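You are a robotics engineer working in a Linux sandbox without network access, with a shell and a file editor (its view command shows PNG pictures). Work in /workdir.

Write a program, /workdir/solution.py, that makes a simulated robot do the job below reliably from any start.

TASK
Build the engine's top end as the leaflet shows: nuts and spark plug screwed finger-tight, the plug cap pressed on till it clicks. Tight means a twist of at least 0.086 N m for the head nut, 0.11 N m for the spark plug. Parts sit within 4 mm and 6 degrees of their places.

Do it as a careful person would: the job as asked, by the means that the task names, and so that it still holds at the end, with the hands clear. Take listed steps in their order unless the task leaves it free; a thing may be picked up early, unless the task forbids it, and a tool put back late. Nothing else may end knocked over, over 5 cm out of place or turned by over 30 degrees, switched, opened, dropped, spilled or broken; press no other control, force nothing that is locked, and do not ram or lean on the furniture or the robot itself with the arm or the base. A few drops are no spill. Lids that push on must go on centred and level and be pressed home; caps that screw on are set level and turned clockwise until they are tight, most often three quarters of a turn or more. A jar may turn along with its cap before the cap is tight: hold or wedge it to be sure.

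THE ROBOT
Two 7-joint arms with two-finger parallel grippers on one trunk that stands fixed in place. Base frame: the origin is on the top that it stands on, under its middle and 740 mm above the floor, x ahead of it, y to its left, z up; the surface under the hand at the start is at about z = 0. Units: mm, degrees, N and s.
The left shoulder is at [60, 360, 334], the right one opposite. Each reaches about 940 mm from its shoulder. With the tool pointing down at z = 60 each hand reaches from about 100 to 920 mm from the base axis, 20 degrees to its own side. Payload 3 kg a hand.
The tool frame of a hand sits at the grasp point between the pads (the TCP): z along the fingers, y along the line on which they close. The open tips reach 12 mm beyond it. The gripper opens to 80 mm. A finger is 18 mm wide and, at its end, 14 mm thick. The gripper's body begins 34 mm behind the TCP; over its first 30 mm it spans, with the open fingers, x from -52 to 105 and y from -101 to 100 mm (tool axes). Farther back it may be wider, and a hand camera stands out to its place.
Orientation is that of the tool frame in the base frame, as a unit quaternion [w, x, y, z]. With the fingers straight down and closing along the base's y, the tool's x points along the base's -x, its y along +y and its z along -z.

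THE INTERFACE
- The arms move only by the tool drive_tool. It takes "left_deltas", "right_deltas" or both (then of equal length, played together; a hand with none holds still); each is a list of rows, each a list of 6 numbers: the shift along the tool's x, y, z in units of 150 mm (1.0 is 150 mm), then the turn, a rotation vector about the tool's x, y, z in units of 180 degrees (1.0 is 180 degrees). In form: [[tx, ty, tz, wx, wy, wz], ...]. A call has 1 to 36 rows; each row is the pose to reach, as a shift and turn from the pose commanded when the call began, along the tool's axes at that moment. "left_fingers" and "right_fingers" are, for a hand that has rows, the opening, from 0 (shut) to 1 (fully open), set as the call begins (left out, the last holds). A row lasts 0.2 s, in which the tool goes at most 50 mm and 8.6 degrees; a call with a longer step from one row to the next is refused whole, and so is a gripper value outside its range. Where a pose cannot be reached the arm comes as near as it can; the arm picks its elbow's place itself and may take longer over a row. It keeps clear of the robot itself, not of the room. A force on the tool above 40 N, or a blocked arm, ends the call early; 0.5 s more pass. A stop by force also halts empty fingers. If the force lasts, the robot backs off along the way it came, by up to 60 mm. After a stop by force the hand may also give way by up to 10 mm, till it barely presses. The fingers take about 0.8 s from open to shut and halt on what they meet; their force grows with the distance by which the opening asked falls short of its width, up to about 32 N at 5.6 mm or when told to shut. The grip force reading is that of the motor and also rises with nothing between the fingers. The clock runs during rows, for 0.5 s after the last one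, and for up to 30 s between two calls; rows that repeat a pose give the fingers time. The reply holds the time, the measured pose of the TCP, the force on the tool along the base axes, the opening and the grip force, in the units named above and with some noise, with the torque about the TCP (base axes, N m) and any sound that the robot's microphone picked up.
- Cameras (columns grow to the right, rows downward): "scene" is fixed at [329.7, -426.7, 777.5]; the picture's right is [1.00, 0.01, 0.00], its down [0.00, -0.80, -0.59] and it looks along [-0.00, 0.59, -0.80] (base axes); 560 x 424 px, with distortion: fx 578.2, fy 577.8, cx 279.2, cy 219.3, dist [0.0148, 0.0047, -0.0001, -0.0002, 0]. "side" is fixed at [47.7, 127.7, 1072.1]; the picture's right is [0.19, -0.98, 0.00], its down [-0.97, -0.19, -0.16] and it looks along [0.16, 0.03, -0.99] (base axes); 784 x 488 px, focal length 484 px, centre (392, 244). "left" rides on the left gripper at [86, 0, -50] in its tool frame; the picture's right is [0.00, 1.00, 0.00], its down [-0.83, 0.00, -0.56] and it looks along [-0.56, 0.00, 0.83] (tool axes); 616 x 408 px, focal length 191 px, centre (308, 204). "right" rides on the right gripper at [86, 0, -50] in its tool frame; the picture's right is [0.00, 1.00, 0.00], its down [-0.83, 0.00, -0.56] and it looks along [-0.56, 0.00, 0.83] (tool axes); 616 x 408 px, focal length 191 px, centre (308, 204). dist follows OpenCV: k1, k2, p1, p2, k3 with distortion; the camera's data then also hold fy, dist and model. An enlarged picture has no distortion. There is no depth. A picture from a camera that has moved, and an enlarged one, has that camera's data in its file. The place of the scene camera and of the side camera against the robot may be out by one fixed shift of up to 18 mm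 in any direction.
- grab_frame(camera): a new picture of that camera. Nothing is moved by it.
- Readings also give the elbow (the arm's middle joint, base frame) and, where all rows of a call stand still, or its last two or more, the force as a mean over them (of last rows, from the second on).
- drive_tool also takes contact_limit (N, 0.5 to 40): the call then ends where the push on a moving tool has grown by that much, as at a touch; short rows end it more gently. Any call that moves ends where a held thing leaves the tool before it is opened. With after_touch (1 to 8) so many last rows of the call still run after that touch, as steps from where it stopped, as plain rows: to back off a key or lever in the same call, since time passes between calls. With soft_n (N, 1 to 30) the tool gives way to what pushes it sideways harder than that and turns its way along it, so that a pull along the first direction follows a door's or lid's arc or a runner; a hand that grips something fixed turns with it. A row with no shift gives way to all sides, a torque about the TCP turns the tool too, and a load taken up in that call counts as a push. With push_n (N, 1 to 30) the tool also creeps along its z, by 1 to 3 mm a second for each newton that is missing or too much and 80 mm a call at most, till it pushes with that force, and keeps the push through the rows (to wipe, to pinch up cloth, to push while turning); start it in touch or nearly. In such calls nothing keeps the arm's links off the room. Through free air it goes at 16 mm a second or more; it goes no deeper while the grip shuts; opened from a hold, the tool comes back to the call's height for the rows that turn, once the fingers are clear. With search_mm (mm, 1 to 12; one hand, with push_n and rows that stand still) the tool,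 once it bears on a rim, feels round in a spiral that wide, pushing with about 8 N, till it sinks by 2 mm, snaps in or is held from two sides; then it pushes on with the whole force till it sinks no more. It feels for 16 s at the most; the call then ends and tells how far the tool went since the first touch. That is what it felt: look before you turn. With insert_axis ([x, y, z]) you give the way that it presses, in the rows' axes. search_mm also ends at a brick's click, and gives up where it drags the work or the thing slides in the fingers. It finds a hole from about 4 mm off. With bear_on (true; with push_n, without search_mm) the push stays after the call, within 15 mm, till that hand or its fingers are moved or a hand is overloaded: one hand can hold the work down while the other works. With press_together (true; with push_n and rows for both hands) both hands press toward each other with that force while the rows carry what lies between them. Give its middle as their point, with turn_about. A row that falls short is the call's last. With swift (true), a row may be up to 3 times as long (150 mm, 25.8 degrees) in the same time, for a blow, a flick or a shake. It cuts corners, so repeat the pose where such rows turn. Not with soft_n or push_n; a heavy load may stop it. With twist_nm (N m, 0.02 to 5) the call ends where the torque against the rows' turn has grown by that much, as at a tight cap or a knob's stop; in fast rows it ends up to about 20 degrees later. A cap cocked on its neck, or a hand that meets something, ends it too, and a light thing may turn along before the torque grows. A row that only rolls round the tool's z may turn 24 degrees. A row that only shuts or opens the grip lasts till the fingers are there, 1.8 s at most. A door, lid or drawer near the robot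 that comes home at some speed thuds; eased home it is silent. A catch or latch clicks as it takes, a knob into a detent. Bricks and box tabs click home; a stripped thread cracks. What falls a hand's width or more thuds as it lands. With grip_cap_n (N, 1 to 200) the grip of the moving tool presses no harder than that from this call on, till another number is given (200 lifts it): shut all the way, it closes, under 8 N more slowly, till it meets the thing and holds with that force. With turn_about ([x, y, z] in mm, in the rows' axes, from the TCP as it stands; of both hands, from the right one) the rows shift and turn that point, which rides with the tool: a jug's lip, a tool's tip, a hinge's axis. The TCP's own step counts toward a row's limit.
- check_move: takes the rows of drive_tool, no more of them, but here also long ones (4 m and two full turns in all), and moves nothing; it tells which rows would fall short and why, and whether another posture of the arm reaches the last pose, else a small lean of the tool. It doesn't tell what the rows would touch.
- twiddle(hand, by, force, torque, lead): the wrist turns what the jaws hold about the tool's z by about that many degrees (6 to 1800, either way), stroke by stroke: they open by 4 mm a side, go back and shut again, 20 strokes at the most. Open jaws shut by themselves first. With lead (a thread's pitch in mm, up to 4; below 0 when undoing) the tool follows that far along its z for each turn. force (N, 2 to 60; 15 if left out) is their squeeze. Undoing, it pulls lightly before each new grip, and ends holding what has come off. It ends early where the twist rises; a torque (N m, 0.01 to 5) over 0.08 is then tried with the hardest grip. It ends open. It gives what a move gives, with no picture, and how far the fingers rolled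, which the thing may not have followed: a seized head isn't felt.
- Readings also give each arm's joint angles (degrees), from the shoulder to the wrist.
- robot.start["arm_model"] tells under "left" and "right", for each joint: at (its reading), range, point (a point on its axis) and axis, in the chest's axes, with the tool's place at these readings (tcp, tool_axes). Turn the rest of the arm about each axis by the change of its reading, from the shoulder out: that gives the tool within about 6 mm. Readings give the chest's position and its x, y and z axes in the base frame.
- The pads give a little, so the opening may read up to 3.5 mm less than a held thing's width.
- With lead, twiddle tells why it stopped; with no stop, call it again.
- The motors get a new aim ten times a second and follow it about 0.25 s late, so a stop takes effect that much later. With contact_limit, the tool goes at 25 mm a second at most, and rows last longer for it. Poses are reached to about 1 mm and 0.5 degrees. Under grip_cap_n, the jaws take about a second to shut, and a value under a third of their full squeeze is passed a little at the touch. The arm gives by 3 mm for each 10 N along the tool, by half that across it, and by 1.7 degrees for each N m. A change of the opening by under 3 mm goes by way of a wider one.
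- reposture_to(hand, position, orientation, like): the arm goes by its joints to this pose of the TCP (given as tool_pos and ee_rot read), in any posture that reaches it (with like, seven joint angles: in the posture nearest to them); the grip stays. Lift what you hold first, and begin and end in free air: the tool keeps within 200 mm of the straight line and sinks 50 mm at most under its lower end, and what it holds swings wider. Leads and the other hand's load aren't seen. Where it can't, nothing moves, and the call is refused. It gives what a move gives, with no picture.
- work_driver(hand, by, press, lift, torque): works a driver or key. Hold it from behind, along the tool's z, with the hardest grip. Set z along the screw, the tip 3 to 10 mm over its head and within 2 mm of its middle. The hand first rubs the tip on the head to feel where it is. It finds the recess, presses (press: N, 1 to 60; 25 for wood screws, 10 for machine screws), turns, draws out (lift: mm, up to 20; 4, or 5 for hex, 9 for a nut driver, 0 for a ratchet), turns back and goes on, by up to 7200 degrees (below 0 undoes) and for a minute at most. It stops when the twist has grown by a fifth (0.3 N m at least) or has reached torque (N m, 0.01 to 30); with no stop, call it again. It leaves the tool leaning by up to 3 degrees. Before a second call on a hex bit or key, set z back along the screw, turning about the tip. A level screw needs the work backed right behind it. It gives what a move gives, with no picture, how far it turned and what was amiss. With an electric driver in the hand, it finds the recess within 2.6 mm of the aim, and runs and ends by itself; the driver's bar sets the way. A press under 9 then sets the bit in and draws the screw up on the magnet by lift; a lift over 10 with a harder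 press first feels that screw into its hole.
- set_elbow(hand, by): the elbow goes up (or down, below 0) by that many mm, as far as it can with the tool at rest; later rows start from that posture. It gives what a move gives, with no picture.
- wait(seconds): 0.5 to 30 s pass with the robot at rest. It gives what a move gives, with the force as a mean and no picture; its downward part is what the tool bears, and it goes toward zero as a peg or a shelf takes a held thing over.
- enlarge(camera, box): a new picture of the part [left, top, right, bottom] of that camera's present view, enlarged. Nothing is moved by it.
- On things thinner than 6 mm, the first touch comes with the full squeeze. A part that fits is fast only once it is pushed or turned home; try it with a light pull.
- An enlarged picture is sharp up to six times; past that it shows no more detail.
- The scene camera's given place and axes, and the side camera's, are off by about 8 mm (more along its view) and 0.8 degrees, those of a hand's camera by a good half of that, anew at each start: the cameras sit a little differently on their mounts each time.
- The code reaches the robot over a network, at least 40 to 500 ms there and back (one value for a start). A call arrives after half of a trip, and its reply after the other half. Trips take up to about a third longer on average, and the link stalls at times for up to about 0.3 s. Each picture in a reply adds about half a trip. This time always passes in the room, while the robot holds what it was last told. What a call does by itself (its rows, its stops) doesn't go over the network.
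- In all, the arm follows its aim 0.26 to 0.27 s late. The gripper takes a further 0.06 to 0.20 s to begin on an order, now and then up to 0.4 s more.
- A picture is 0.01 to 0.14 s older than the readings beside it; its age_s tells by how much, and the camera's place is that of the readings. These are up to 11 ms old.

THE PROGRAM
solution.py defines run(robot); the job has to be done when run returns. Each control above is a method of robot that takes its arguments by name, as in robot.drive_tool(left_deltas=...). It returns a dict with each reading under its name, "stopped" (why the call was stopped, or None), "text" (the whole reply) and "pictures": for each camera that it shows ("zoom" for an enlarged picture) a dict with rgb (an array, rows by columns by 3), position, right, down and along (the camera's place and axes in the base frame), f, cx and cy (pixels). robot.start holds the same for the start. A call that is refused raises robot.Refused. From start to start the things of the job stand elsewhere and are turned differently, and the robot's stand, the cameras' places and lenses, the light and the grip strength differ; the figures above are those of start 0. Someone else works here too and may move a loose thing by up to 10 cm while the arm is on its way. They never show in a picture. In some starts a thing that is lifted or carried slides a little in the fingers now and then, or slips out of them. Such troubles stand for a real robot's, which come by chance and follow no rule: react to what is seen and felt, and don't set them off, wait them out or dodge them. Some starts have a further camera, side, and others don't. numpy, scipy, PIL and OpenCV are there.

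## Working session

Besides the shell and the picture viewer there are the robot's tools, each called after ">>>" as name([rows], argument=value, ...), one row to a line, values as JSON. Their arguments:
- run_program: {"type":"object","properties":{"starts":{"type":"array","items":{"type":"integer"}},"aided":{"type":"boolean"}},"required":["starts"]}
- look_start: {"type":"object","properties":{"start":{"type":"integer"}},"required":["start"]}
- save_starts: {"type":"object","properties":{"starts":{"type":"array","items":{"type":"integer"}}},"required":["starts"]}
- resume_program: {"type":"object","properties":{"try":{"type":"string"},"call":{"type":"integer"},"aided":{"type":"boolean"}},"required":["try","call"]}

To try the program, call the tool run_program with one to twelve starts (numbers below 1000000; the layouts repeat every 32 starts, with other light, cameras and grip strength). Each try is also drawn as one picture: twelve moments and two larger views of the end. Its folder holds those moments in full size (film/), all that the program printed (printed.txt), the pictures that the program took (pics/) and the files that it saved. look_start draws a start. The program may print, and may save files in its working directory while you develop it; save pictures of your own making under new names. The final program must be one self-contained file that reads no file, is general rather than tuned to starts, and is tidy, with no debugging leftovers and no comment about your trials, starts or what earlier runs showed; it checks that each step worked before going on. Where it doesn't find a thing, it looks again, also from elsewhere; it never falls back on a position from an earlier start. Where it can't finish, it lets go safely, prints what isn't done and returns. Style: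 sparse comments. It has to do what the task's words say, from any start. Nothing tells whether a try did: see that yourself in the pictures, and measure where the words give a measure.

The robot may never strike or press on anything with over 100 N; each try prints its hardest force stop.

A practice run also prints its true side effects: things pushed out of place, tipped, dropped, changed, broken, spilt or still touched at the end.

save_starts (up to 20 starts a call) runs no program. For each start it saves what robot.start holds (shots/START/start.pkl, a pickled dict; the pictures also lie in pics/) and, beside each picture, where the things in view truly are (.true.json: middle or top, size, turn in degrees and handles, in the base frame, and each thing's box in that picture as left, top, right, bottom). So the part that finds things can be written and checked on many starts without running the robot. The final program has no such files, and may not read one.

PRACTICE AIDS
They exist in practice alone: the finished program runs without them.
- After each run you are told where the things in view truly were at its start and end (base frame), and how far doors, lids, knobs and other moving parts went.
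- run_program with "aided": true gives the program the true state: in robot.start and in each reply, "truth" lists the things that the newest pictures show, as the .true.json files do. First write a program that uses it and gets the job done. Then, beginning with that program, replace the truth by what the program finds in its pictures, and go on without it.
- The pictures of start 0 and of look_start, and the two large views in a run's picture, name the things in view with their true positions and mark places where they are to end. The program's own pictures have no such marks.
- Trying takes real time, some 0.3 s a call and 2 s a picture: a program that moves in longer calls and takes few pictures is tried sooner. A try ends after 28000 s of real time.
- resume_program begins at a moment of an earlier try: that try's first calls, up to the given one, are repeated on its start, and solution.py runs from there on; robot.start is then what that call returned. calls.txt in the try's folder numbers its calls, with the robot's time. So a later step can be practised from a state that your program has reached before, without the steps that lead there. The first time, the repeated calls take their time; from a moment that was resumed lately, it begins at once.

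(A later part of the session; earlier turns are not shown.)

```bash
cd /workdir; cat src/50_shape.py; cat src/60_view.py; cat src/70_cell.py
```

```text
def ring(radius, z, x=0.0, y=0.0, sides=0):
    n = sides or int(np.clip(radius * 3, 16, 40))
    a = np.arange(n) * 2 * np.pi / n
    r = radius / np.cos(np.pi / n) ** (1.0 if sides else 0.7)
    return np.c_[x + r * np.cos(a), y + r * np.sin(a), np.full(n, z)]


def square(half_x, half_y, z, corner=0.0, x=0.0, y=0.0):
    a = np.radians(np.linspace(0, 90, 6) if corner else [45])
    return np.vstack([np.c_[x + sx * (half_x - corner) + corner * np.cos(a + k * np.pi / 2),
                            y + sy * (half_y - corner) + corner * np.sin(a + k * np.pi / 2), np.full(len(a), z)]
                      for k, (sx, sy) in enumerate(((1, 1), (-1, 1), (-1, -1), (1, -1)))])


class Body:
    """A convex body between a lower and an upper outline; `show` weighs its top rim, sides and bottom rim."""

    def __init__(self, low, high, show=(1, 1, 1), frame=Pose()):
        if np.isscalar(high):
            high = np.c_[low[:, :2], np.full(len(low), high)]
        self.low, self.high, self.show = frame.at(low), frame.at(high), show
        self.up = frame.R[:, 2]
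        self.sides = unit(np.cross(np.roll(self.low, -1, 0) - self.low, self.high - self.low))
        self.normals = np.vstack([self.sides, self.up, -self.up])
        self.offsets = dot(self.normals, np.vstack([self.low, self.high[0], self.low[0]]))
        self.corners = np.vstack([self.low, self.high])
        self.centre = self.corners.mean(0)
        self.radius = norm(self.corners - self.centre, axis=1).max()

    def edges(self):
        up, before = np.tile(self.up, (len(self.low), 1)), np.roll(self.sides, 1, 0)
        return [(self.high, np.roll(self.high, -1, 0), self.sides, up, self.show[0]),
                (self.low, self.high, self.sides, before, self.show[1]),
                (self.low, np.roll(self.low, -1, 0), self.sides, -up, self.show[2])]

    def hides(self, points, eye):
        way, to = points - eye, self.centre - eye
        hidden = (to @ to - self.radius ** 2) * dot(way, way) < (way @ to) ** 2
        if hidden.any():
            depth = self.normals @ points[hidden].T - self.offsets[:, None] + 0.25
            rate = self.normals @ -way[hidden].T
            rate[abs(rate) < 1e-9] = 1e-9
            t = -depth / rate
            hidden[hidden] = np.where(rate < 0, t, 0).max(0) < np.where(rate > 0, t, 1).min(0)
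        return hidden


def block(solid):
    return Body(square(*solid.half[:2], -solid.half[2], 0.98 * solid.corner), solid.half[2], frame=solid.pose)


class Shape:
    """The edges of a thing: those of its bodies, and marks (outline, weight, facing) on their faces."""

    def __init__(self, bodies, marks=(), step=1.0):
        self.bodies = bodies
        edges = [e for b in bodies for e in b.edges()]
        edges += [(m, np.roll(m, -1, 0), *[np.tile(facing, (len(m), 1))] * 2, w) for m, w, facing in marks]
        rows = []
        for starts, ends, lefts, rights, weight in edges:
            for a, b, n, m in zip(starts, ends, lefts, rights) if weight else ():
                count = int(np.ceil(norm(b - a) / step))
                sharp = not 0.9 < n @ m < 1 - 1e-9
                rows += [np.r_[a + (b - a) * (k + 0.5) / count, unit(b - a), n, m, sharp, weight * norm(b - a) / count]
                         for k in range(count)]
        rows = np.array(rows)
        self.points, self.tangents, self.lefts, self.rights = np.split(rows[:, :12], 4, 1)
        self.sharp, self.weights = rows[:, 12] > 0, rows[:, 13]

    def seen_from(self, eye, most=9999):
        """The points, tangents and weights of the edges that show from a place in the thing's frame."""
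        left, right = dot(eye - self.points, self.lefts) > 0, dot(eye - self.points, self.rights) > 0
        k = np.flatnonzero(np.where(self.sharp, left | right, left != right))
        k = k[::len(k) // most + 1]
        for body in self.bodies:
            k = k[~body.hides(self.points[k], eye)]
        return self.points[k], self.tangents[k], self.weights[k]


def rod(radius, z0, z1, show=(1, 1, 1), x=0.0, y=0.0, sides=0, frame=Pose()):
    return Body(ring(radius, z0, x, y, sides), z1, show, frame)


def cone(r0, z0, r1, z1, show=(1, 1, 1)):
    return Body(ring(r0, z0), ring(r0, z1) * vec(r1 / r0, r1 / r0, 1), show)


def hole(radius, z, x=0.0, y=0.0, weight=1.0):
    return ring(radius, z, x, y), weight, Z


def sample(image, uv):
    flat = uv.reshape(-1, 2).astype(np.float32)
    rows = np.pad(flat, ((0, -len(flat) % 4096 + 4096), (0, 0))).reshape(-1, 4096, 2)
    found = cv2.remap(image, rows, None, cv2.INTER_LINEAR, borderValue=(128,) * 4)
    return found.reshape(-1, image.shape[2])[:len(flat)].reshape(*uv.shape[:-1], -1)


def packed(field):
    return np.clip(64 * field + 128.5, 0, 255).astype(np.uint8)


def unpacked(field):
    return (field - np.float32(128)) / 64


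def doubled(normals):
    x, y = normals[..., 0], normals[..., 1]
    return np.stack([x * x - y * y, 2 * x * y], -1)


def edge_field(image):
    """Thin ridges on a picture's sharp edges, near 1 whatever their contrast, as cosine and sine of twice their normal."""
    xx = yy = xy = soft = 0
    for channel in cv2.split(image):
        smooth = cv2.GaussianBlur(np.sqrt(channel + np.float32(4)), (0, 0), 0.8)
        gx, gy = cv2.Scharr(smooth, -1, 1, 0) / 32, cv2.Scharr(smooth, -1, 0, 1) / 32
        xx, yy, xy = xx + gx * gx, yy + gy * gy, xy + gx * gy
        soft = soft + cv2.GaussianBlur(gx, (0, 0), 3) ** 2 + cv2.GaussianBlur(gy, (0, 0), 3) ** 2
    sharp = np.maximum(np.sqrt(xx + yy) - np.sqrt(soft), 0) ** 2
    floor = np.float32(0.01 + 4 * np.percentile(sharp[::3, ::3], 60))
    return np.dstack([xx - yy, 2 * xy]) * (sharp / (xx + yy + 1e-6) / (cv2.dilate(sharp, np.ones((3, 3))) + floor))[..., None]


def by_direction(normals, weights):
    """Shares out the weights of edge points among six directions."""
    return weights[..., None] * (normals @ (turn(Z, np.arange(0, 180, 30)) @ X)[:, :2].T) ** 4


def all_round(sums, weights):
    """One score from the sums of edges by direction, in which the weakest counts for half: a mere line scores low."""
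    total = weights.sum(-1, keepdims=True) + 1e-6
    return (sums.sum(-1) / total[..., 0] + (sums / (weights + 0.004 * total)).min(-1)) / 2


class View:
    """A picture, the pose of its camera, and the bodies that stand in its way."""

    def __init__(self, picture, mount=Pose()):
        axes = np.array([picture["right"], picture["down"], picture["along"]]).T
        self.given = Pose(picture["position"], Rotation.from_matrix(axes).as_matrix())
        self.pose = self.given @ mount
        self.rgb, self.f = picture["rgb"], float(picture["f"])
        self.centre = np.float32([picture["cx"] - 0.5, picture["cy"] - 0.5])
        self.screens, self.fields = [], {}

    def behind(self, solids):
        """The same view with more things in its way."""
        corners = np.c_[(vec(*self.rgb.shape[1::-1]) * ((0, 0), (1, 0), (1, 1), (0, 1)) - self.centre) / self.f, np.ones(4)]
        inward = unit(np.cross(corners, np.roll(corners, -1, 0)))
        other = copy.copy(self)
        other.screens = self.screens + [block(s) for s in solids if (inward @ self.pose.local(s.pose.p)).min() > -norm(s.half)]
        return other

    def pixels(self, seen):
        return self.centre + self.f * seen[..., :2] / np.maximum(seen[..., 2:], 1e-3)

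    def project(self, points):
        return self.pixels(self.pose.local(points))

    def scale(self, point):
        return self.f / max(self.pose.local(point)[2], 20)

    def shows(self, points, border=2):
        uv = self.project(points)
        ok = (uv > border).all(1) & (uv < vec(*self.rgb.shape[1::-1]) - 1 - border).all(1)
        for body in self.screens:
            ok[ok] = ~body.hides(points[ok], self.pose.p)
        return ok

    def colours(self, points):
        return sample(self.rgb, self.project(points))[self.shows(points)] + 3.0 if len(points) else np.zeros((0, 3))

    def field(self, blur=0.0):
        level = round(2 * np.log2(blur)) if blur > 0.7 else None
        if not self.fields:
            self.fields[None] = packed(edge_field(self.rgb))
        if level not in self.fields:
            sigma = 2 ** (level / 2)
            gain = np.float32(np.hypot(1, sigma / 0.9) ** 0.8)
            self.fields[level] = packed(gain * cv2.GaussianBlur(unpacked(self.fields[None]), (0, 0), sigma))
        return self.fields[level]

    def edges(self, shape, pose):
        points, tangents, weights = shape.seen_from(pose.local(self.pose.p))
        keep = self.shows(pose.at(points))
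        return points[keep], tangents[keep], weights[keep]

    def trace(self, points, tangents):
        """Where edge points (camera frame) show, their normals there, and how much they are foreshortened."""
        uv = self.pixels(points)
        along = (self.pixels(points + 0.1 * tangents) - uv) * points[..., 2:] / (0.1 * self.f)
        length = np.maximum(norm(along, axis=-1), 1e-6)
        return uv, along[..., ::-1] * vec(1, -1) / length[..., None], length

    def response(self, uv, normals, blur=0.0):
        return dot(unpacked(sample(self.field(blur), uv)), doubled(normals))


def match(shape, views, poses, blur):
    """How well the shape's edges show, 0 to 1, at each of some poses that lie near the first."""
    R, p = np.array([x.R for x in poses]), np.array([x.p for x in poses])
    sums, counts = np.zeros((2, len(poses), 6))
    for view in views:
        points, tangents, weights = view.edges(shape, poses[0])
        if len(points) < 8:
            continue
        thin = slice(None, None, len(points) * len(poses) // 60000 + 1)
        rot = (view.pose.R.T @ R).transpose(0, 2, 1)
        uv, normals, length = view.trace(points[thin] @ rot + view.pose.local(p)[:, None], tangents[thin] @ rot)
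        shares = by_direction(normals, weights[thin] * length * thin.step)
        sums += np.einsum("np,npd->nd", np.minimum(view.response(uv, normals, blur * view.scale(poses[0].p)), 1), shares)
        counts += shares.sum(1)
    return all_round(sums, counts)


def scan(shape, view, rests, spots, blur):
    """The match of the shape in each of some poses about the origin, moved to each of some spots near one another."""
    middle = spots.mean(0)
    shifts = np.float32((spots - middle) @ view.pose.R).T[:, :, None]
    field = view.field(blur * view.scale(middle))
    scores = np.zeros((len(rests), len(spots)))
    for k, rest in enumerate(rests):
        seen = view.pose.inv @ (rest + middle)
        points, tangents, weights = shape.seen_from(seen.inv.p, 130)
        _, normals, length = view.trace(seen.at(points), tangents @ seen.R.T)
        x, y, z = np.float32(seen.at(points)).T[:, None] + shifts
        u, v = view.centre[0] + view.f * x / z, view.centre[1] + view.f * y / z
        found = unpacked(cv2.remap(field, u, v, cv2.INTER_LINEAR, borderValue=(128, 128)))
        shares = by_direction(normals, weights * length)
        wanted = np.float32(doubled(normals)[:, :, None] * shares[:, None]).reshape(-1, 6)
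        scores[k] = all_round(found.reshape(len(spots), -1) @ wanted, shares.sum(0))
    return scores


def sweep(shape, view, rests, spots, grain, count=1):
    """The poses, best first and apart from one another, that match best among all rests at all spots."""
    middle = rests[0].at(shape.points.mean(0))
    scores, chosen = np.zeros(len(spots)), np.zeros(len(spots), int)
    patches = (spots[:, :2] - spots[:, :2].min(0, initial=1e4)) // min(125, 60 * grain) @ (1, 1000)
    for patch in np.unique(patches):
        near = np.flatnonzero(patches == patch)
        near = near[view.shows(spots[near] + middle)]
        if len(near):
            table = scan(shape, view, rests, spots[near], grain / 2)
            scores[near], chosen[near] = table.max(0), table.argmax(0)
    found = []
    while len(found) < count and scores.max(initial=0) > 0.08:
        k = scores.argmax()
        found.append(rests[chosen[k]] + spots[k])
        scores[norm(spots - spots[k], axis=1) < 6 * grain] = 0
    return found


def grid(xs, ys, step):
    return np.stack(np.meshgrid(np.arange(*xs, step), np.arange(*ys, step), 0.0), -1).reshape(-1, 3)


def register(view, shape, pose, reach=0, doubt=30.0):
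    """The shift across the line of sight that lays a shape on its picture, and how well it then fits."""
    across = aligning(Z, unit(pose.p - view.pose.p))[:, :2]
    x = np.zeros(2)
    if reach:
        shifts = grid((-reach, reach), (-reach, reach), 1.5)[:, :2]
        x = shifts[scan(shape, view, [Pose((0, 0, 0), pose.R)], pose.p + shifts @ across.T, 1.2).argmax()]
    x = adjust(shape, [view], lambda x, _: pose + across @ x, (doubt, doubt), (1.0, 0.5, 0.25), x)
    return across @ x, match(shape, [view], [pose + across @ x], 0.3)[0]


def adjust(shape, views, place, spread, widths, start=None):
    """Moves the parameters of place(x, view), the shape's pose as that view takes it, till the edges fit.

    `spread` is how far each parameter is expected to be from zero; `widths` (mm) narrow down the search for edges.
    """
    spread = np.array(spread, float)
    x = np.zeros(len(spread)) if start is None else np.array(start, float)
    for width in widths:
        rates, profiles, weights = [], [], []
        offsets = np.linspace(-4 * width, 4 * width, 33)
        for view in views:
            pose = place(x, view)
            points, tangents, w = view.edges(shape, pose)
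            if len(points) < 8:
                continue
            seen = view.pose.inv @ pose
            uv, normals, length = view.trace(seen.at(points), tangents @ seen.R.T)
            scale = view.f / seen.at(points)[:, 2]
            moved = [view.project(place(x + 0.01 * e, view).at(points)) - uv for e in np.eye(len(x))]
            rates.append(100 * dot(np.array(moved), normals).T / scale[:, None])
            line = uv[:, None] + normals[:, None] * np.multiply.outer(scale, offsets)[..., None]
            profiles.append(np.maximum(view.response(line, normals[:, None], width * scale.mean() / 5), 0) ** 2)
            weights.append(w * length)
        if not rates:
            break
        J, profile, w = np.vstack(rates), np.vstack(profiles), np.concatenate(weights)
        step = np.zeros(len(x))
        for _ in range(15):
            pull = profile * np.exp(-0.5 * ((offsets - (J @ step)[:, None]) / width) ** 2)
            mass = pull.sum(1)
            trust = w * mass / (mass + 0.4 / width) / (6 * width ** 2)
            target = pull @ offsets / (mass + 1e-9)
            step = np.linalg.solve((J.T * trust) @ J + np.diag(spread ** -2), J.T @ (trust * target) - x / spread ** 2)
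        x = x + step
    return x


def rim_scores(view, poses):
    """How plainly the top rim of a dowel breaks the even stripes of its stud, at each of some poses along the stud."""
    azimuth = np.degrees(np.arctan2(*(view.pose.p - poses[0].p)[1::-1]))
    arc = turn(Z, azimuth + np.linspace(-60, 60, 15)) @ (4.6 * X) + 16 * Z
    points = np.array([pose.p + arc + Z * np.arange(-1, 1.1, 0.5)[:, None, None] for pose in poses])
    light = np.sqrt(sample(view.rgb, view.project(points)).mean(-1) + 4)
    steps = abs(light[:, 2:] - light[:, :-2]).mean((1, 2))
    return steps / (np.median(steps) + 0.1) / 5


def edge_scores(kind, view, poses):
    """Each of some poses, eased by a little to where the part's edges show best, and its score; over 1 is a sighting."""
    spins = np.arange(0, 60, 7.5) if kind.period == 60 else (0, -1.5, 1.5) if kind.period else (0,)
    play = [0 * Z, *grid((-1, 1.1), (-1, 1.1), 0.5)]
    sets = [[pose @ upright((0, 0, 0), spin) + shift for spin in spins for shift in play] for pose in poses]
    table = np.array([match(kind.shape, [view], near, 0.5) for near in sets]) / kind.usual
    return [near[k] for near, k in zip(sets, table.argmax(1))], table.max(1) / 0.58


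def nudged(pose, x, pivot=None):
    """A pose shifted by x[:3] and turned by x[3:] about a point, both in the axes that it is given in."""
    pivot, R = pose.p if pivot is None else pivot, turn(x[3:6])
    return Pose(pivot + R @ (pose.p - pivot) + x[:3], R @ pose.R)


SAFE_Z = 300.0
PICTURE = vec(616, 408)
FOCAL = 190.7


def hand_pose(p, yaw=0.0, lean=0.0):
    """The tool pointing down, with its camera on the side away from `yaw`; `lean` turns the camera to look down."""
    return Pose(p, turn(Z, yaw) @ turn(Y, lean) @ DOWN)


def view_pose(target, azimuth, elevation, distance, lean):
    """The tool's pose that puts its camera at this bearing from a target."""
    eye = target + distance * (turn(Z, azimuth) @ turn(Y, -elevation) @ X)
    R = hand_pose((0, 0, 0), azimuth + 180, lean).R
    return Pose(eye - R @ LENS.p, R)


class Cell:
    """The robot, and what it knows of the bench."""

    def __init__(self, robot):
        self.robot, self.state = robot, dict(robot.start)
        self.arms = [Arm(self, side) for side in ("left", "right")]
        self.arms[0].other, self.arms[1].other = self.arms[::-1]
        self.fixed = {"trunk": TRUNK, "bench": [Solid((-3000, 3000), (-3000, 3000), (-100, 0))]}
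        self.things, self.lost = [], []
        self.engine = None
        self.ready = []
        self.wanted = [name for name in KINDS for _ in range({"dowel": 2, "nut": 4}.get(name, 1))]

    def call(self, control, **arguments):
        try:
            reply = getattr(self.robot, control)(**arguments)
        except self.robot.Refused as refusal:
            raise Failed(f"{control} was refused: {refusal}") from None
        self.state.update(reply)
        return reply

    def solids(self, skip=()):
        return ([s for name, group in self.fixed.items() if name not in skip for s in group]
                + [s for thing in self.things if thing not in skip for s in thing.solids()])

    @contextlib.contextmanager
    def supposing(self, things, solids=()):
        """Lets plans be tried as if just these loose things, and some more solids, were there."""
        real = self.things, self.fixed
        self.things, self.fixed = things, dict(self.fixed, supposed=list(solids))
        try:
            yield
        finally:
            self.things, self.fixed = real

    def furnish(self, engine, doubt=0.0):
        """Sets out the fixed things of the work place round the engine stand."""
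        self.engine = engine
        far = 2000
        self.fixed.update({name: [s.within(engine) for s in group] for name, group in {
            "engine": CASE, "holder": [HOLDER], "rack": RACK,
            "walls": [Solid((-far, far), (410 - doubt, far), (0, far)), Solid((405 - doubt, far), (-far, far), (0, far))],
            "next job": [Solid((-130, 130), (-600, -420), (0, 32)), Solid((-130, 400), (-far, -580), (0, 260)),
                         Solid((165, 400), (-far, -450), (0, 265))]}.items()})

    def picture(self, camera, box=None, tiles=1):
        """A camera's picture, or a part of it enlarged and put together from tiles."""
        if box is None:
            return self.call("grab_frame", camera=camera)["pictures"][camera]
        xs, ys = np.linspace(box[:2], box[2:], tiles + 1).T.tolist()
        parts = [[self.call("enlarge", camera=camera, box=[xs[i], ys[j], xs[i + 1], ys[j + 1]])["pictures"]["zoom"]
                  for i in range(tiles)] for j in range(tiles)]
        return dict(parts[0][0], rgb=np.vstack([np.hstack([part["rgb"] for part in row]) for row in parts]))

    def look(self, arm, target=None, size=None, tiles=1):
        """A view from a hand's camera; with a target, enlarged to show `size` mm round it."""
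        box = None
        if target is not None:
            seen = (arm.pose @ LENS @ arm.mount).local(target)
            half = PICTURE / 2 / np.clip(PICTURE[1] * seen[2] ** 2 / (FOCAL * size * norm(seen)), 1.01, 6)
            middle = np.clip(PICTURE / 2 + FOCAL * seen[:2] / seen[2], half, PICTURE - half)
            box = np.r_[middle - half, middle + half]
        robot = [s.within(a.pose) for a in self.arms for s in HAND[:2] + fingers(a.opening)]
        robot += arm.base + arm.links()[:-5] + arm.other.base + arm.other.links() + [s.within(arm.other.pose) for s in HAND[2:]]
        return View(self.picture(arm.side, box, tiles), arm.mount).behind(robot)

    def screened(self, view, skip=()):
        return view.behind(self.solids(("bench", "walls", "unseen", *skip)))

    def in_sight(self, eye, points, extra=(), skip=()):
        bodies = [block(s) for s in self.solids(("bench", "walls", "unseen", *skip)) + list(extra)]
        return 1 - np.any([b.hides(points, eye) for b in bodies], 0).mean()

    def make_way(self, arm, postures):
        """Takes the other arm to rest if it stands near any of these postures."""
        other = arm.other
        mine = np.vstack([arm.chain.balls(postures).reshape(-1, 3)] + [p.at(HAND_HULL[::4]) for p in arm.chain.tool(postures)])
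        radii = np.r_[np.tile(arm.chain.radii, len(postures)), np.zeros(len(postures) * len(HAND_HULL[::4]))]

        def room(q):
            theirs = np.vstack([other.chain.balls(q)[0], other.chain.tool(q)[0].at(HAND_HULL[::4])])
            sizes = np.r_[other.chain.radii, np.full(len(HAND_HULL[::4]), 25)]
            return (norm(mine[:, None] - theirs, axis=-1) - radii[:, None] - sizes).min()

        if room(other.q) > 60:
            return
        rests = np.array([(a, b, 0, c, 0, 180 - c - b, a) for a in range(-100, 101, 20) for b, c in ((-50, 145), (-45, 100), (-50, 50), (-10, 110))])
        rests = rests[other.link_gap(rests) > 20]
        rests = rests[other.hand_gap(other.chain.tool(rests), HAND_HULL) > 30]
        best = max([other.q, *rests], key=lambda q: min(room(q), 100) - 0.08 * norm(q - other.q))
        if norm(best - other.q) > 3:
            self.rise(other)
            other.travel(best)

    def rise(self, arm):
        """Lifts the hand straight up, as far toward a safe height as it is free to go."""
        shell = np.vstack([HAND_HULL, arm.load])
        now = arm.pose
        links, hand = min(8, arm.link_gap(arm.q[None])[0] - 2), min(4, arm.hand_gap([now], shell)[0] - 1)
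        for height in np.arange(SAFE_Z - now.p[2], 10, -45):
            poses = [now + Z * h for h in np.arange(height, 0, -20)]
            path = arm.follow(arm.q, [now, poses[0]])
            if path is not None and arm.link_gap(path[1:]).min() > links and arm.hand_gap(poses, shell).min() > hand:
                arm.move(poses[0], 40)
                return

    def plan(self, arm, poses, load=np.zeros((0, 3))):
        """How to come to the first pose from above, so as to go on straight through the others: (cost, posture) or None."""
        shell = np.vstack([HAND_HULL, load])
        first = poses[0]
        for height in [*np.arange(SAFE_Z - first.p[2], 10, -45), 0]:
            above = [first + Z * h for h in np.arange(height, 0, -20)]
            if above and arm.hand_gap(above, shell, with_other=False).min() < 6:
                continue
            found = arm.posture(above[:1] + poses, with_other=False)
            if found:
                return found[1] + 0.1 * (SAFE_Z - first.p[2] - height), found[0]
            if arm.posture(poses, with_other=False) is None:
                return None
        return None

    def go(self, arm, poses):
        """Brings the hand to the first of some poses that it is then to pass."""
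        path = arm.follow(arm.q, [arm.pose] + poses) if norm(arm.pose.p - poses[0].p) < 130 else None
        if path is not None and norm(rotvec(arm.pose.R.T @ poses[0].R)) < 100:
            between = [arm.pose.toward(poses[0], k) for k in np.linspace(0.1, 0.9, 9)]
            shell = np.vstack([HAND_SKIN, finger_skin(arm.opening, 10), arm.load])
            if arm.link_gap(path, False).min() > 14 and arm.hand_gap(between, shell, with_other=False).min() > 6:
                self.make_way(arm, path[::2])
                return arm.reach(poses[0])
        plan = self.plan(arm, poses, arm.load)
        if plan is None:
            raise Failed(f"the {arm.side} arm does not reach {poses[0].p.round()}")
        path = arm.follow(plan[1], arm.chain.tool(plan[1]) + poses)
        self.rise(arm)
        self.make_way(arm, np.vstack([np.linspace(arm.q, plan[1], 6), plan[1] if path is None else path[::2]]))
        arm.travel(plan[1])
        arm.reach(poses[0], 12)

    def go_look(self, arm, target, bearings, skip=()):
        """Goes to the best of some (azimuth, elevation, distance, cost) from which a target is in sight, if there is one."""
        choices = []
        shell = np.vstack([HAND_HULL, finger_skin(arm.opening, 30)])
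        around = target + 9 * np.vstack([np.eye(3), -np.eye(3)[:2]])
        for azimuth, elevation, distance, cost in sorted(bearings, key=lambda b: b[3]):
            if len(choices) > 24:
                break
            for lean in (0, 15, 30):
                pose = view_pose(target, azimuth, elevation, distance, lean)
                off = elevation - 55.8 - lean
                if abs(off + 2) > 34 or arm.hand_gap([pose], shell, with_other=False)[0] < 25:
                    continue
                found = arm.posture([pose], with_other=False, need=20)
                if found:
                    choices.append((found[1] + cost + 0.9 * abs(off - 10), len(choices), pose))
        poses = (pose for _, _, pose in sorted(choices) if self.in_sight((pose @ LENS).p, around, arm.base + arm.other.base, skip) > 0.7)
        for pose in itertools.islice(poses, 3):
            with contextlib.suppress(Failed):
                self.go(arm, [pose])
                return True
        return False
```

```bash
cd /workdir; cat src/85_hands.py; cat src/90_job.py; cat src/95_run.py
```

```text
SIDE_STIFFNESS, DOWN_STIFFNESS, TWIST_GIVE = 6.6, 3.0, 1.7
LEVEL = vec(1, 1, 0)
WIPE = [(r * turn(Z, 327 * r) @ X, 0.8 * r * np.sin(k / 2)) for k, r in enumerate(np.sqrt(0.3 * np.arange(1, 32)))]


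class Hands:
    """What the hands do with one thing: take it, feed it in, put it down or draw it aside."""

    def __init__(self, cell, finder, planner):
        self.cell, self.finder, self.planner = cell, finder, planner

    def hover(self, arm, tool, opening):
        """Brings the hand over a pose; False, and that pose is not chosen again, if it does not get there."""
        arm.grip(opening)
        try:
            self.cell.go(arm, [tool + Z * HOVER, tool])
            return True
        except Failed as trouble:
            log(trouble)
            self.planner.barred.append((arm, tool))
            return False

    def descend(self, arm, tool):
        arm.move(tool + Z * 40)
        arm.move(tool, 5, contact_limit=6)
        if norm(arm.pose.p - tool.p) < 3:
            return True
        log("blocked", arm.pose.p - tool.p, arm.force)
        self.planner.barred.append((arm, tool))
        arm.move(tool + Z * HOVER)
        return False

    def touch(self, arm, push, depth):
        """Lowers the empty hand by small steps till it bears with `push`; False if it meets nothing within `depth`."""
        arm.weigh()
        for _ in range(int(depth / 0.7)):
            if arm.force[2] > push:
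                return True
            arm.shift(-0.7 * Z)
        return False

    def seize(self, arm, thing, grip):
        if arm.pose.at(finger_skin(arm.opening))[:, 2].min() > thing.pose.at(thing.kind.corners)[:, 2].max() - 3 and thing.middle[2] < 4:
            self.touch(arm, 2, 4)
        arm.grip(0)
        held = arm.pose.inv @ thing.pose
        log("gripped", arm.opening, arm.force, held.p)
        if abs(arm.opening - grip.width) > 4.5:
            arm.grip(grip.opening)
            arm.shift(Z * HOVER)
            self.cell.lost.append((thing.kind, thing.middle))
            raise Failed(f"the {thing.kind.name} was not gripped")
        arm.thing, arm.held, arm.width = thing, held + Y * (grip.pose.inv.p - held.p)[1], arm.opening

    def check_place(self, arm, thing, views, reach):
        """Looks whether a thing still lies as was planned for; if not, backs off and finds it again."""
        kind, planned = thing.kind, thing.pose
        views.insert(0, self.cell.look(arm, thing.middle, 1.1 * kind.size + 20))
        there = self.finder.confirm(thing, views, reach)
        moved = norm(thing.pose.at(kind.skin) - planned.at(kind.skin), axis=1).max()
        if there and moved < 4 + kind.size / 50:
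            return True
        log("moved", there, moved)
        if not reach:
            arm.shift(Z * HOVER)
        if not there:
            self.cell.things.remove(thing)
            self.finder.search(kind, thing.middle, [self.cell.look(arm)])
        return False

    def take(self, arm, thing, grip):
        """Picks a thing up. False if it turns out to lie otherwise than was planned for."""
        views = []
        log("take", thing.kind.name, arm.side, (thing.pose @ grip.pose @ Pose(R=DOWN)).tilt, grip.pose.p, grip.opening, self.cell.engine.local(thing.pose.p), thing.pose.tilt)
        if not (self.hover(arm, thing.pose @ grip.pose, grip.opening) and self.check_place(arm, thing, views, 8)
                and self.descend(arm, thing.pose @ grip.pose) and self.check_place(arm, thing, views, 0)):
            return False
        arm.move(thing.pose @ grip.pose, 10)
        self.cell.things.remove(thing)
        self.seize(arm, thing, grip)
        arm.shift(Z * 45, 10)
        return True

    def measure(self, arm):
        """Finds how the held thing sits in the fingers, and gives the view of it."""
        kind, tool, held = arm.thing.kind, arm.pose, arm.held
        whole = self.cell.look(arm, (tool @ held).p + Z * (kind.top / 2 - 8), kind.size + 40)
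        view = self.cell.screened(whole)
        spread = (1, 0.5, 1, 2, 3, 3 if kind.period else 0.05)

        def fitted(start):
            x = adjust(kind.shape, [view], lambda x, _: tool @ nudged(start, x, np.zeros(3)), spread, (1.5, 0.8, 0.4, 0.25, 0.2))
            pose = nudged(start, x, np.zeros(3))
            return match(kind.shape, [view], [tool @ pose], 0.3)[0] / kind.usual, pose

        fit, arm.held = fitted(held)
        log("in hand", arm.held.p - held.p, rotvec(arm.held.R @ held.R.T), fit, arm.opening)
        if fit < SURE:
            sag = -tool.R[2]
            slid, pose = max((fitted(nudged(held, np.r_[drop * sag, 0, swing, 0], np.zeros(3)))
                              for drop in (0, 3, 6) for swing in (0, -7, 7, -14, 14)), key=lambda f: f[0])
            log("  slid?", pose.p - held.p, rotvec(pose.R @ held.R.T), slid)
            if slid > fit + 0.15:
                arm.held = pose
        note(view, kind.name, tool @ arm.held)
        return whole

    def lower(self, arm, floor, push):
        """Lowers the held thing, giving way to the sides, till its foot is at the height `floor` or it bears with `push`."""
        calm = 0
        for _ in range(150):
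            foot, force = arm.carried.p, arm.force
            if force[2] > push or foot[2] < floor + 0.4:
                break
            twist = arm.read("ft_torque")[2] - np.cross(foot - arm.pose.p, force)[2] / 1000
            side = force * LEVEL / SIDE_STIFFNESS * (norm(force[:2]) > 1.5)
            calm = 0 if force[2] > 1.8 else min(calm, 5) if side.any() else calm + 1
            far = calm > 7 and foot[2] - floor > 3
            down = min(foot[2] - floor, 8 * (calm - 7), 30) if far else np.clip((push + 1 - force[2]) / DOWN_STIFFNESS, 0.5, 1.2)
            step = np.r_[side - down * Z, 0, 0, TWIST_GIVE * twist * (abs(twist) > 0.08)]
            stopped = arm.move(nudged(arm.aim, step, foot), 1.5, **{"contact_limit": push + 1} if far else {})["stopped"]
            if stopped:
                calm = 0
            trace(arm, "lower", down, stopped)

    def resists(self, arm):
        """Whether the held thing stays where it is under a light pull."""
        start, height = arm.aim, arm.pose.p[2]
        arm.shift(Z * (arm.force[2] + 3) / DOWN_STIFFNESS)
        for _ in range(3):
            if arm.force[2] < -2.5 or arm.pose.p[2] > height + 2:
                break
            arm.shift(0.7 * Z)
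        held = arm.force[2] < -2.5
        log("pull", held, arm.force, arm.pose.p[2] - height)
        arm.move(start)
        return held

    def wipe(self, arm, goal, push):
        """Takes the held thing, as it bears on something, a short step toward a pose.

        It slides there; but a slim, tall thing would swing in the fingers, so that hops.
        """
        kind, now, aimed = arm.thing.kind, arm.carried, arm.aim @ arm.held
        hops = kind.top > 40 and kind.size < 100
        miss = (goal.p - now.p) * LEVEL
        step = (now.p - aimed.p) * LEVEL + miss * min(1, (2.5 if hops else 1.2) / (norm(miss) + 1e-6))
        spin = wrap(now.yaw - aimed.yaw) + np.clip(wrap(goal.yaw - now.yaw), -0.7, 0.7)
        there = nudged(arm.aim, np.r_[step + Z * (arm.force[2] - push - 1) / DOWN_STIFFNESS, 0, 0, spin * (kind.period > 60)], aimed.p)
        up = Z * (arm.force[2] / DOWN_STIFFNESS + 1.2)
        arm.drive([arm.row(pose) for pose in [arm.aim + up, arm.aim + up, there + up, there + up] * int(hops) + [there]])

    def feed(self, arm, seat, stop, push):
        """Feeds the held thing down till its foot is at the height `stop`, wiping round where it catches; False if it fails."""
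        line, bottom = (arm.aim @ arm.held).p, arm.engine.p[2] + stop
        caught, anchor, ways = np.inf, None, []
        for count in range(130):
            self.lower(arm, bottom - (0 if seat.slides else 3), push)
            now = arm.carried
            short, astray = now.p[2] - bottom, norm((now.p - line)[:2])
            if astray > 5.5 or seat.pitch and short < -2.5:
                log("astray", short, now.p - line)
                return False
            if short < seat.slack or seat.pitch and short < 1.8 and count % 3 == 0 and self.resists(arm):
                log("fed", count, short, (now.p - line) @ turn(Z, arm.pose.yaw), arm.force)
                return True
            if now.p[2] < caught - 1.5:
                log("caught", count, short, (now.p - line) @ turn(Z, arm.pose.yaw), arm.force)
                caught, anchor, ways = now.p[2], arm.aim @ arm.held, list(WIPE)
            if not ways:
                break
            shift, spin = ways.pop(0)
            self.wipe(arm, Pose(anchor.p + shift, turn(Z, spin) @ anchor.R), push)
            trace(arm, "wipe", 0, None)
        log("not fed", short)
        return False

    def let_go(self, arm):
        thing = arm.thing
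        thing.pose, arm.thing = arm.carried, None
        arm.grip(arm.opening + (8 if thing.kind.size < 80 else 14))
        return thing

    def set_down(self, arm, goal):
        self.cell.go(arm, [pose @ arm.held.inv for pose in goal])
        self.measure(arm)
        arm.move((goal[-1] + Z * 6) @ arm.held.inv, 10)
        arm.weigh()
        self.lower(arm, goal[-1].p[2] - 5, 2.5)
        log("set down", arm.engine.local(arm.carried.p), arm.force)
        thing = self.let_go(arm)
        thing.pose = goal[-1] + (thing.pose.p - goal[-1].p) * LEVEL
        self.cell.things.append(thing)
        arm.shift(Z * HOVER)

    def drag(self, arm, thing, tool, shift):
        """Draws a thing along the bench with the shut fingers pressing on its top."""
        planned = thing.pose.p
        log("drag", thing.kind.name, arm.side, (tool @ Pose(R=DOWN)).tilt, self.cell.engine.local(planned), shift)
        if not (self.hover(arm, tool, 30) and self.check_place(arm, thing, [], 8)):
            return
        tool += thing.pose.p - planned
        arm.grip(0)
        if not self.descend(arm, tool + 4 * Z):
            return
        if self.touch(arm, 10, 12):
            start = arm.pose.p
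            arm.shift(shift, 4, contact_limit=25)
            log("dragged", arm.pose.p - start, arm.force)
            thing.pose += (arm.pose.p - start) * LEVEL
        arm.shift(Z * HOVER, 10)
        arm.grip(40)
        self.check_place(arm, thing, [], 20)

    def relocate(self, thing, depth=0):
        """Does one thing toward getting a part into the open: moves it, or what is in the way. False if nothing can be done."""
        planner = self.planner
        choice = planner.removal(thing)
        if not choice and depth < 2 and any(self.relocate(other, depth + 1) for other in planner.blockers(thing)):
            return True
        choice = choice or planner.removal(thing, scant=True)
        if choice:
            arm, grip, goal = choice
            if self.take(arm, thing, grip):
                self.set_down(arm, goal)
            return True
        way = planner.dragging(thing)
        if way:
            self.drag(way[0], thing, *way[1:])
        return bool(way)


class Seat:
    """Where a part goes on the engine, with the heights of its foot as it enters, as the hand stops, and at rest."""

    def __init__(self, name, place, yaws, entry, stop, rest, push=4.0, pitch=0.0, torque=0.0):
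        self.kind, self.place, self.yaws = KINDS[name], place, yaws
        self.entry, self.stop, self.rest = entry, stop, rest
        self.push, self.pitch, self.torque = push, pitch, torque
        self.clicks = name == "plug cap"
        self.slides = stop > rest and not pitch and not self.clicks
        self.slack = min(5.0, 0.38 * (entry - stop))

    def pose(self, height, yaw=None):
        return upright((*self.place, height), self.yaws[0] if yaw is None else yaw)


LEAFLET_STEPS = [
    Seat("reed valve", (0, POCKET_Y), (90, 270), POCKET_TOP, 54, 54),
    *[Seat("dowel", stud, ANY, STUD_TOP, 159, 93, 3.5) for stud in STUDS[::2]],
    Seat("base gasket", (0, 0), SQUARE, STUD_TOP, 166, DECK, 2.5),
    Seat("barrel", (0, 0), (-90,), STUD_TOP, 101.5, 101.5, 6),
    Seat("head gasket", (0, 0), SQUARE, STUD_TOP, 172, 167.5, 2.5),
    Seat("head", (0, 0), (90, 270), STUD_TOP, 169, 169, 5),
    *[Seat("nut", stud, ANY, STUD_TOP, 199, 193, pitch=1.0, torque=0.11) for stud in STUDS],
    Seat("spark plug", (0, 0), ANY, 193, 186.6, 180.6, pitch=1.25, torque=0.14),
    Seat("plug cap", (0, 0), ANY, 253, 216.6, 215.6)]


class Job:
    def __init__(self, robot):
        self.cell = Cell(robot)
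        self.finder, self.planner = Finder(self.cell), Planner(self.cell)
        self.hands = Hands(self.cell, self.finder, self.planner)
        self.built = []

    @property
    def turner(self):
        """The arm that turns the threads: the one farther off, whose elbow has room for the strokes."""
        return max(self.cell.ready, key=lambda arm: norm(arm.shoulder - self.cell.engine.p))

    def own(self, arm, pose):
        """A pose on the engine as this arm measured it."""
        return arm.engine @ self.cell.engine.inv @ pose

    def shut_in(self, thing):
        """Whether the engine will have grown over a loose part by the time that it is needed."""
        cell, steps = self.cell, LEAFLET_STEPS[len(self.built):]
        before = steps[:max(k for k, seat in enumerate(steps) if seat.kind is thing.kind)]
        if not before or norm((thing.middle - cell.engine.p)[:2]) > 260:
            return False
        with cell.supposing([thing], [s.within(cell.engine @ seat.pose(seat.rest)) for seat in before for s in seat.kind.solids]):
            return not self.planner.liftable(thing, 40)

    def think_ahead(self, seat):
        """Before a bulky part goes on, moves away the loose parts that it would shut in."""
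        stuck = []
        for _ in range(10 if seat.kind.name in ("reed valve", "barrel") else 0):
            thing = next((t for t in self.cell.things if t not in stuck and self.shut_in(t)), None)
            if thing is None:
                break
            if not self.hands.relocate(thing):
                stuck.append(thing)

    def fetch(self, seat):
        """Gets a part for a seat into a hand, by way of a better place if need be: (arm, goal)."""
        cell, kind = self.cell, seat.kind
        goals = [(0, [cell.engine @ seat.pose(z, yaw) for z in (seat.entry + 8, seat.stop)]) for yaw in seat.yaws]
        ways = [(0, [self.turner]), (100, None)] if seat.pitch else [(45, None), (100, None)]
        for _ in range(12):
            if not any(thing.kind is kind for thing in cell.things):
                self.finder.search(kind)
            things = [thing for thing in cell.things if thing.kind is kind]
            if not things:
                raise Failed(f"the {kind.name} was not found")
            for (lean, arms), thing in itertools.product(ways, things):
                choice = self.planner.choose(thing, goals, lean, arms)
                if choice:
                    arm, grip, goal = choice
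                    if self.hands.take(arm, thing, grip):
                        return arm, goal
                    break
            else:
                if not any(self.hands.relocate(thing) for thing in things):
                    self.planner.barred.clear()
                    cell.things = [thing for thing in cell.things if thing not in things]
                    cell.lost += [(kind, thing.middle) for thing in things]
                    raise Failed(f"no hand gets at the {kind.name}")
        raise Failed(f"the {kind.name} could not be picked up")

    def host(self, arm, seat):
        """The shape that shows best where a seat is, its pose as this arm takes it, and its name."""
        name = {"spark plug": "head", "plug cap": "spark plug", "nut": "head"}.get(seat.kind.name)
        for thing in self.built:
            if thing.kind.name == name:
                return thing.kind.shape, self.own(arm, thing.pose), name
        return ENGINE, arm.engine, "engine"

    def line_up(self, arm, seat, goal):
        """Sets the held part just over its seat, by one view that shows both."""
        view = self.hands.measure(arm)
        shape, pose, name = self.host(arm, seat)
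        view = self.cell.screened(view, (name,)).behind([s.within(arm.carried) for s in seat.kind.solids])
        shift, fit = register(view, shape, pose, doubt=0.5)
        log("host", shift, fit, pose.p - arm.engine.p)
        note(view, {"engine": "ENGINE"}.get(name, name), pose + shift)
        sight = goal.p - view.pose.p
        goal += shift - sight * shift[2] / sight[2]
        if name != "engine" and not any(seat.place):
            goal += (pose.p - arm.engine.p) * LEVEL
        arm.move((goal - 3 * Z) @ arm.held.inv)

    def bring(self, seat):
        """Fetches a part and feeds it into its seat; gives the arm that holds it."""
        self.think_ahead(seat)
        arm, goal = self.fetch(seat)
        goal = [self.own(arm, pose) for pose in goal]
        self.cell.go(arm, [pose @ arm.held.inv for pose in goal])
        arm.weigh()
        for firm in (1, 1, 1.5, 2):
            if arm.carried.p[2] > arm.engine.p[2] + seat.entry - 7:
                arm.shift(Z * (goal[0].p[2] - arm.carried.p[2]), 5)
                self.line_up(arm, seat, goal[0])
            else:
                arm.shift(5 * Z, 2)
                self.hands.measure(arm)
            if self.hands.feed(arm, seat, seat.stop, firm * seat.push) or seat.pitch and self.hands.resists(arm):
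                return arm
        raise Failed(f"the {seat.kind.name} does not go in")

    def regrip(self, seat, thing):
        """Takes hold of a part that is on its seat but not home, and feeds it farther; gives the arm."""
        hands, height = self.hands, self.cell.engine.local(thing.pose.p)[2]
        stop = min(seat.stop, height - 5.5) if seat.slides else seat.stop
        goals = [(0, [thing.pose + 3 * Z, thing.pose + min(0, stop - height) * Z])]
        choice = seat.pitch and self.planner.choose(thing, goals, 0, [self.turner])
        choice = choice or self.planner.choose(thing, goals, 0 if seat.pitch else 80)
        if not choice:
            raise Failed(f"no hand gets at the {seat.kind.name} on its seat")
        arm, grip, _ = choice
        log("regrip", seat.kind.name, arm.side, grip.pose.p, height)
        thing = Thing(thing.kind, self.own(arm, thing.pose))
        if not (hands.hover(arm, thing.pose @ grip.pose, grip.opening) and hands.descend(arm, thing.pose @ grip.pose)):
            raise Failed(f"the hand did not get to the {seat.kind.name} on its seat")
        arm.weigh()
        hands.seize(arm, thing, grip)
        if height > stop + 1.5 and not hands.feed(arm, seat, stop, 1.5 * seat.push):
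            raise Failed(f"the {seat.kind.name} goes no farther")
        return arm

    def screw(self, arm, seat):
        """Turns the held part down till it is tight; False if this hand is not placed for that."""
        if (arm.pose @ Pose(R=DOWN)).tilt > 5 or norm(arm.held.p[:2]) > 4:
            return False
        foot, arm.thing = arm.held.p, None
        for _ in range(7):
            following = arm.engine.local(arm.pose.at(foot))[2] > seat.rest - 1
            reply = self.cell.call("twiddle", hand=arm.side, by=1500, lead=seat.pitch if following else 0.1, torque=seat.torque, force=15)
            arm.aim, why = arm.pose, reply["stopped"] or ""
            log("twiddle", reply["fingers rolled"], why, arm.engine.local(arm.pose.at(foot)), arm.force, arm.q, arm.link_gap(arm.q[None]))
            if "twist" in why:
                return True
            if why:
                break
        arm.grip(arm.width + 9)
        return False

    def press(self, arm):
        """Presses the held cap on till it clicks, or is found to be fast already."""
        for _ in range(14):
            reply = arm.shift(-1.5 * Z, hold=1)
            log("press", arm.force, arm.engine.local(arm.carried.p), reply.get("heard"))
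            if reply.get("heard"):
                return True
            if arm.force[2] > 28:
                break
        return self.hands.resists(arm)

    def withdraw(self, arm, seat):
        if arm.thing:
            self.hands.let_go(arm)
        arm.shift(Z * max(10, max(STUD_TOP, seat.stop + seat.kind.top) + 32 - arm.pose.p[2]))

    def view_seat(self, seat, avoid):
        """A close view of a seat from a side that is not among those to avoid: (arm, view)."""
        cell, kind = self.cell, seat.kind
        target = cell.engine @ seat.pose(seat.rest + kind.top)
        for arm in sorted(cell.ready, key=lambda a: norm(a.pose.p - target.p)):
            bearings = [(arm.pose.yaw + a, e, r, abs(a) / 2 + 3 * abs(e - 45) + r / 5)
                        for a in range(-180, 180, 20) for e in (45, 55, 65) for r in (200, 260)
                        if all(abs(wrap(arm.pose.yaw + a - other)) > 50 for other in avoid)]
            if cell.go_look(arm, target.p, bearings, ("engine",) * int(kind.size > 60)):
                avoid.append(np.degrees(np.arctan2(*((arm.pose @ LENS).p - target.p)[1::-1])))
                return arm, cell.look(arm, target.p + 10 * Z, kind.size + 80)
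        return None, None

    def inspect(self, seat):
        """The part as it sits on its seat, or None if it does not show there from any of three sides."""
        cell, kind, sides = self.cell, seat.kind, []
        heights = np.arange(seat.rest - 1, min(seat.entry + 2, seat.rest + (40 if seat.slides else 70)))
        for _ in range(3 if seat.slides else 2):
            arm, whole = self.view_seat(seat, sides)
            if arm is None:
                break
            shape, pose, name = self.host(arm, seat)
            frame = arm.engine + register(cell.screened(whole, (name,)), shape, pose, doubt=0.5)[0]
            view = cell.screened(whole, ("engine",)).behind([s.grown(-0.3).within(arm.engine) for s in CASE[1:4]])
            poses = [frame @ seat.pose(h) for h in heights]
            if kind.name == "dowel":
                scores = rim_scores(view, poses)
            elif seat.slides:
                scores = np.array([2.0 * kind.looks(view, pose, kind.shape) for pose in poses])
            else:
                poses, scores = edge_scores(kind, view, poses)
            pose = poses[scores.argmax()]
            log("inspect", kind.name, frame.p - arm.engine.p, frame.local(pose.p) - seat.pose(seat.rest).p, scores.max(), scores[:12])
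            note(view, kind.name, pose)
            if scores.max() > 1:
                high = frame.local(pose.p)[2] - seat.rest
                if high < (1.5 if seat.pitch else 3.5):
                    pose -= high * Z
                if not seat.slides and kind.period:
                    start = pose
                    pose = nudged(start, adjust(kind.shape, [view], lambda x, _: nudged(start, x), (1, 1, 0.02, 0.02, 0.02, 3), (1, 0.5, 0.25)))
                    log("  sits", frame.local(pose.p) - seat.pose(seat.rest).p, wrap(pose.yaw - frame.yaw, 90))
                return Thing(kind, cell.engine @ frame.inv @ pose)
        return None

    def free_hand(self, arm, seat):
        """Leaves a held part on its seat if it has entered it, else puts it down on the bench."""
        cell = self.cell
        cell.call("wait", seconds=1)
        foot = arm.engine.local(arm.carried.p)
        if arm.opening < 0.5 * arm.width:
            cell.lost.append((arm.thing.kind, arm.carried.p))
            arm.thing = None
            arm.grip(arm.width + 6)
        elif arm.thing.kind is seat.kind and norm(foot[:2] - seat.place) < 4 and seat.rest - 5 < foot[2] < seat.entry - 3:
            self.withdraw(arm, seat)
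        else:
            cell.rise(arm)
            choice = self.planner.placing(arm, arm.thing, Grip(arm.held.inv, arm.width, 80), self.planner.clearings(arm.thing), {})
            self.hands.set_down(arm, choice[1] if choice else [arm.thing.pose + Z * h for h in (40, 0)])

    def recover(self, seat):
        for arm, _ in itertools.product(self.cell.arms, range(3)):
            if arm.thing:
                with contextlib.suppress(Failed):
                    self.free_hand(arm, seat)
        if any(arm.thing for arm in self.cell.arms):
            raise Failed("a part could not be put down")

    def attempt(self, seat, thing):
        """Brings a part to its seat, or on from where it sticks there; True if all felt right to the end."""
        try:
            arm = self.regrip(seat, thing) if thing else self.bring(seat)
            if seat.pitch:
                fast = bool(thing or arm is self.turner) and self.screw(arm, seat)
            else:
                fast = not seat.clicks or self.press(arm)
            self.withdraw(arm, seat)
            return fast
        except Failed as trouble:
            log("TROUBLE", trouble)
            self.recover(seat)
            return False

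    def mount(self, seat):
        """Does one step of the leaflet, going on from wherever a mishap leaves the part."""
        cell, finder, kind = self.cell, self.finder, seat.kind
        seated = Thing(kind, cell.engine @ seat.pose(seat.rest))
        thing, retries = None, 0
        for _ in range(9):
            retries += bool(thing)
            fast = self.attempt(seat, thing)
            lost, cell.lost = cell.lost, []
            thing = self.inspect(seat) if finder.missing(kind) > 0 else None
            if thing and thing.pose.p[2] < seated.pose.p[2] + 1 and (fast or not (seat.pitch or seat.clicks)):
                return thing
            if thing and seat.slides and (retries > 1 or kind.name != "dowel"):
                return seated
            for other, place in lost + [(kind, seated.middle)] * (not any(k is kind for k, _ in lost)):
                if finder.missing(other) > 0 and not (thing and other is kind):
                    finder.search(other, place)
            if fast and not thing and finder.missing(kind) > 0:
                return seated  # felt to go home, and it lies nowhere else
        raise Failed(f"the {kind.name} could not be fitted")

    def build(self):
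        cell = self.cell
        for seat in LEAFLET_STEPS[len(self.built):]:
            thing = self.mount(seat)
            self.built.append(thing)
            cell.wanted.remove(seat.kind.name)
            cell.fixed[seat.kind.name] = cell.fixed.get(seat.kind.name, []) + thing.solids()

    def finish(self):
        """Lets go of whatever is held, on what is below it, and lifts the hands clear."""
        for arm in self.cell.arms:
            with contextlib.suppress(Failed):
                if arm.thing:
                    arm.weigh()
                    self.hands.lower(arm, -5, 3)
                    self.hands.let_go(arm)
            arm.thing = None
            with contextlib.suppress(Failed):
                self.cell.rise(arm)


def run(robot):
    job = Job(robot)
    try:
        prepare(job.cell)
        job.finder.survey()
        job.build()
    except Failed as trouble:
        print(f"Stopped: {trouble}.")
    finally:
        job.finish()
    left = [seat.kind.name for seat in LEAFLET_STEPS[len(job.built):]]
    print(f"Not done: {', '.join(left)}." if left else "The top end is built.")
```

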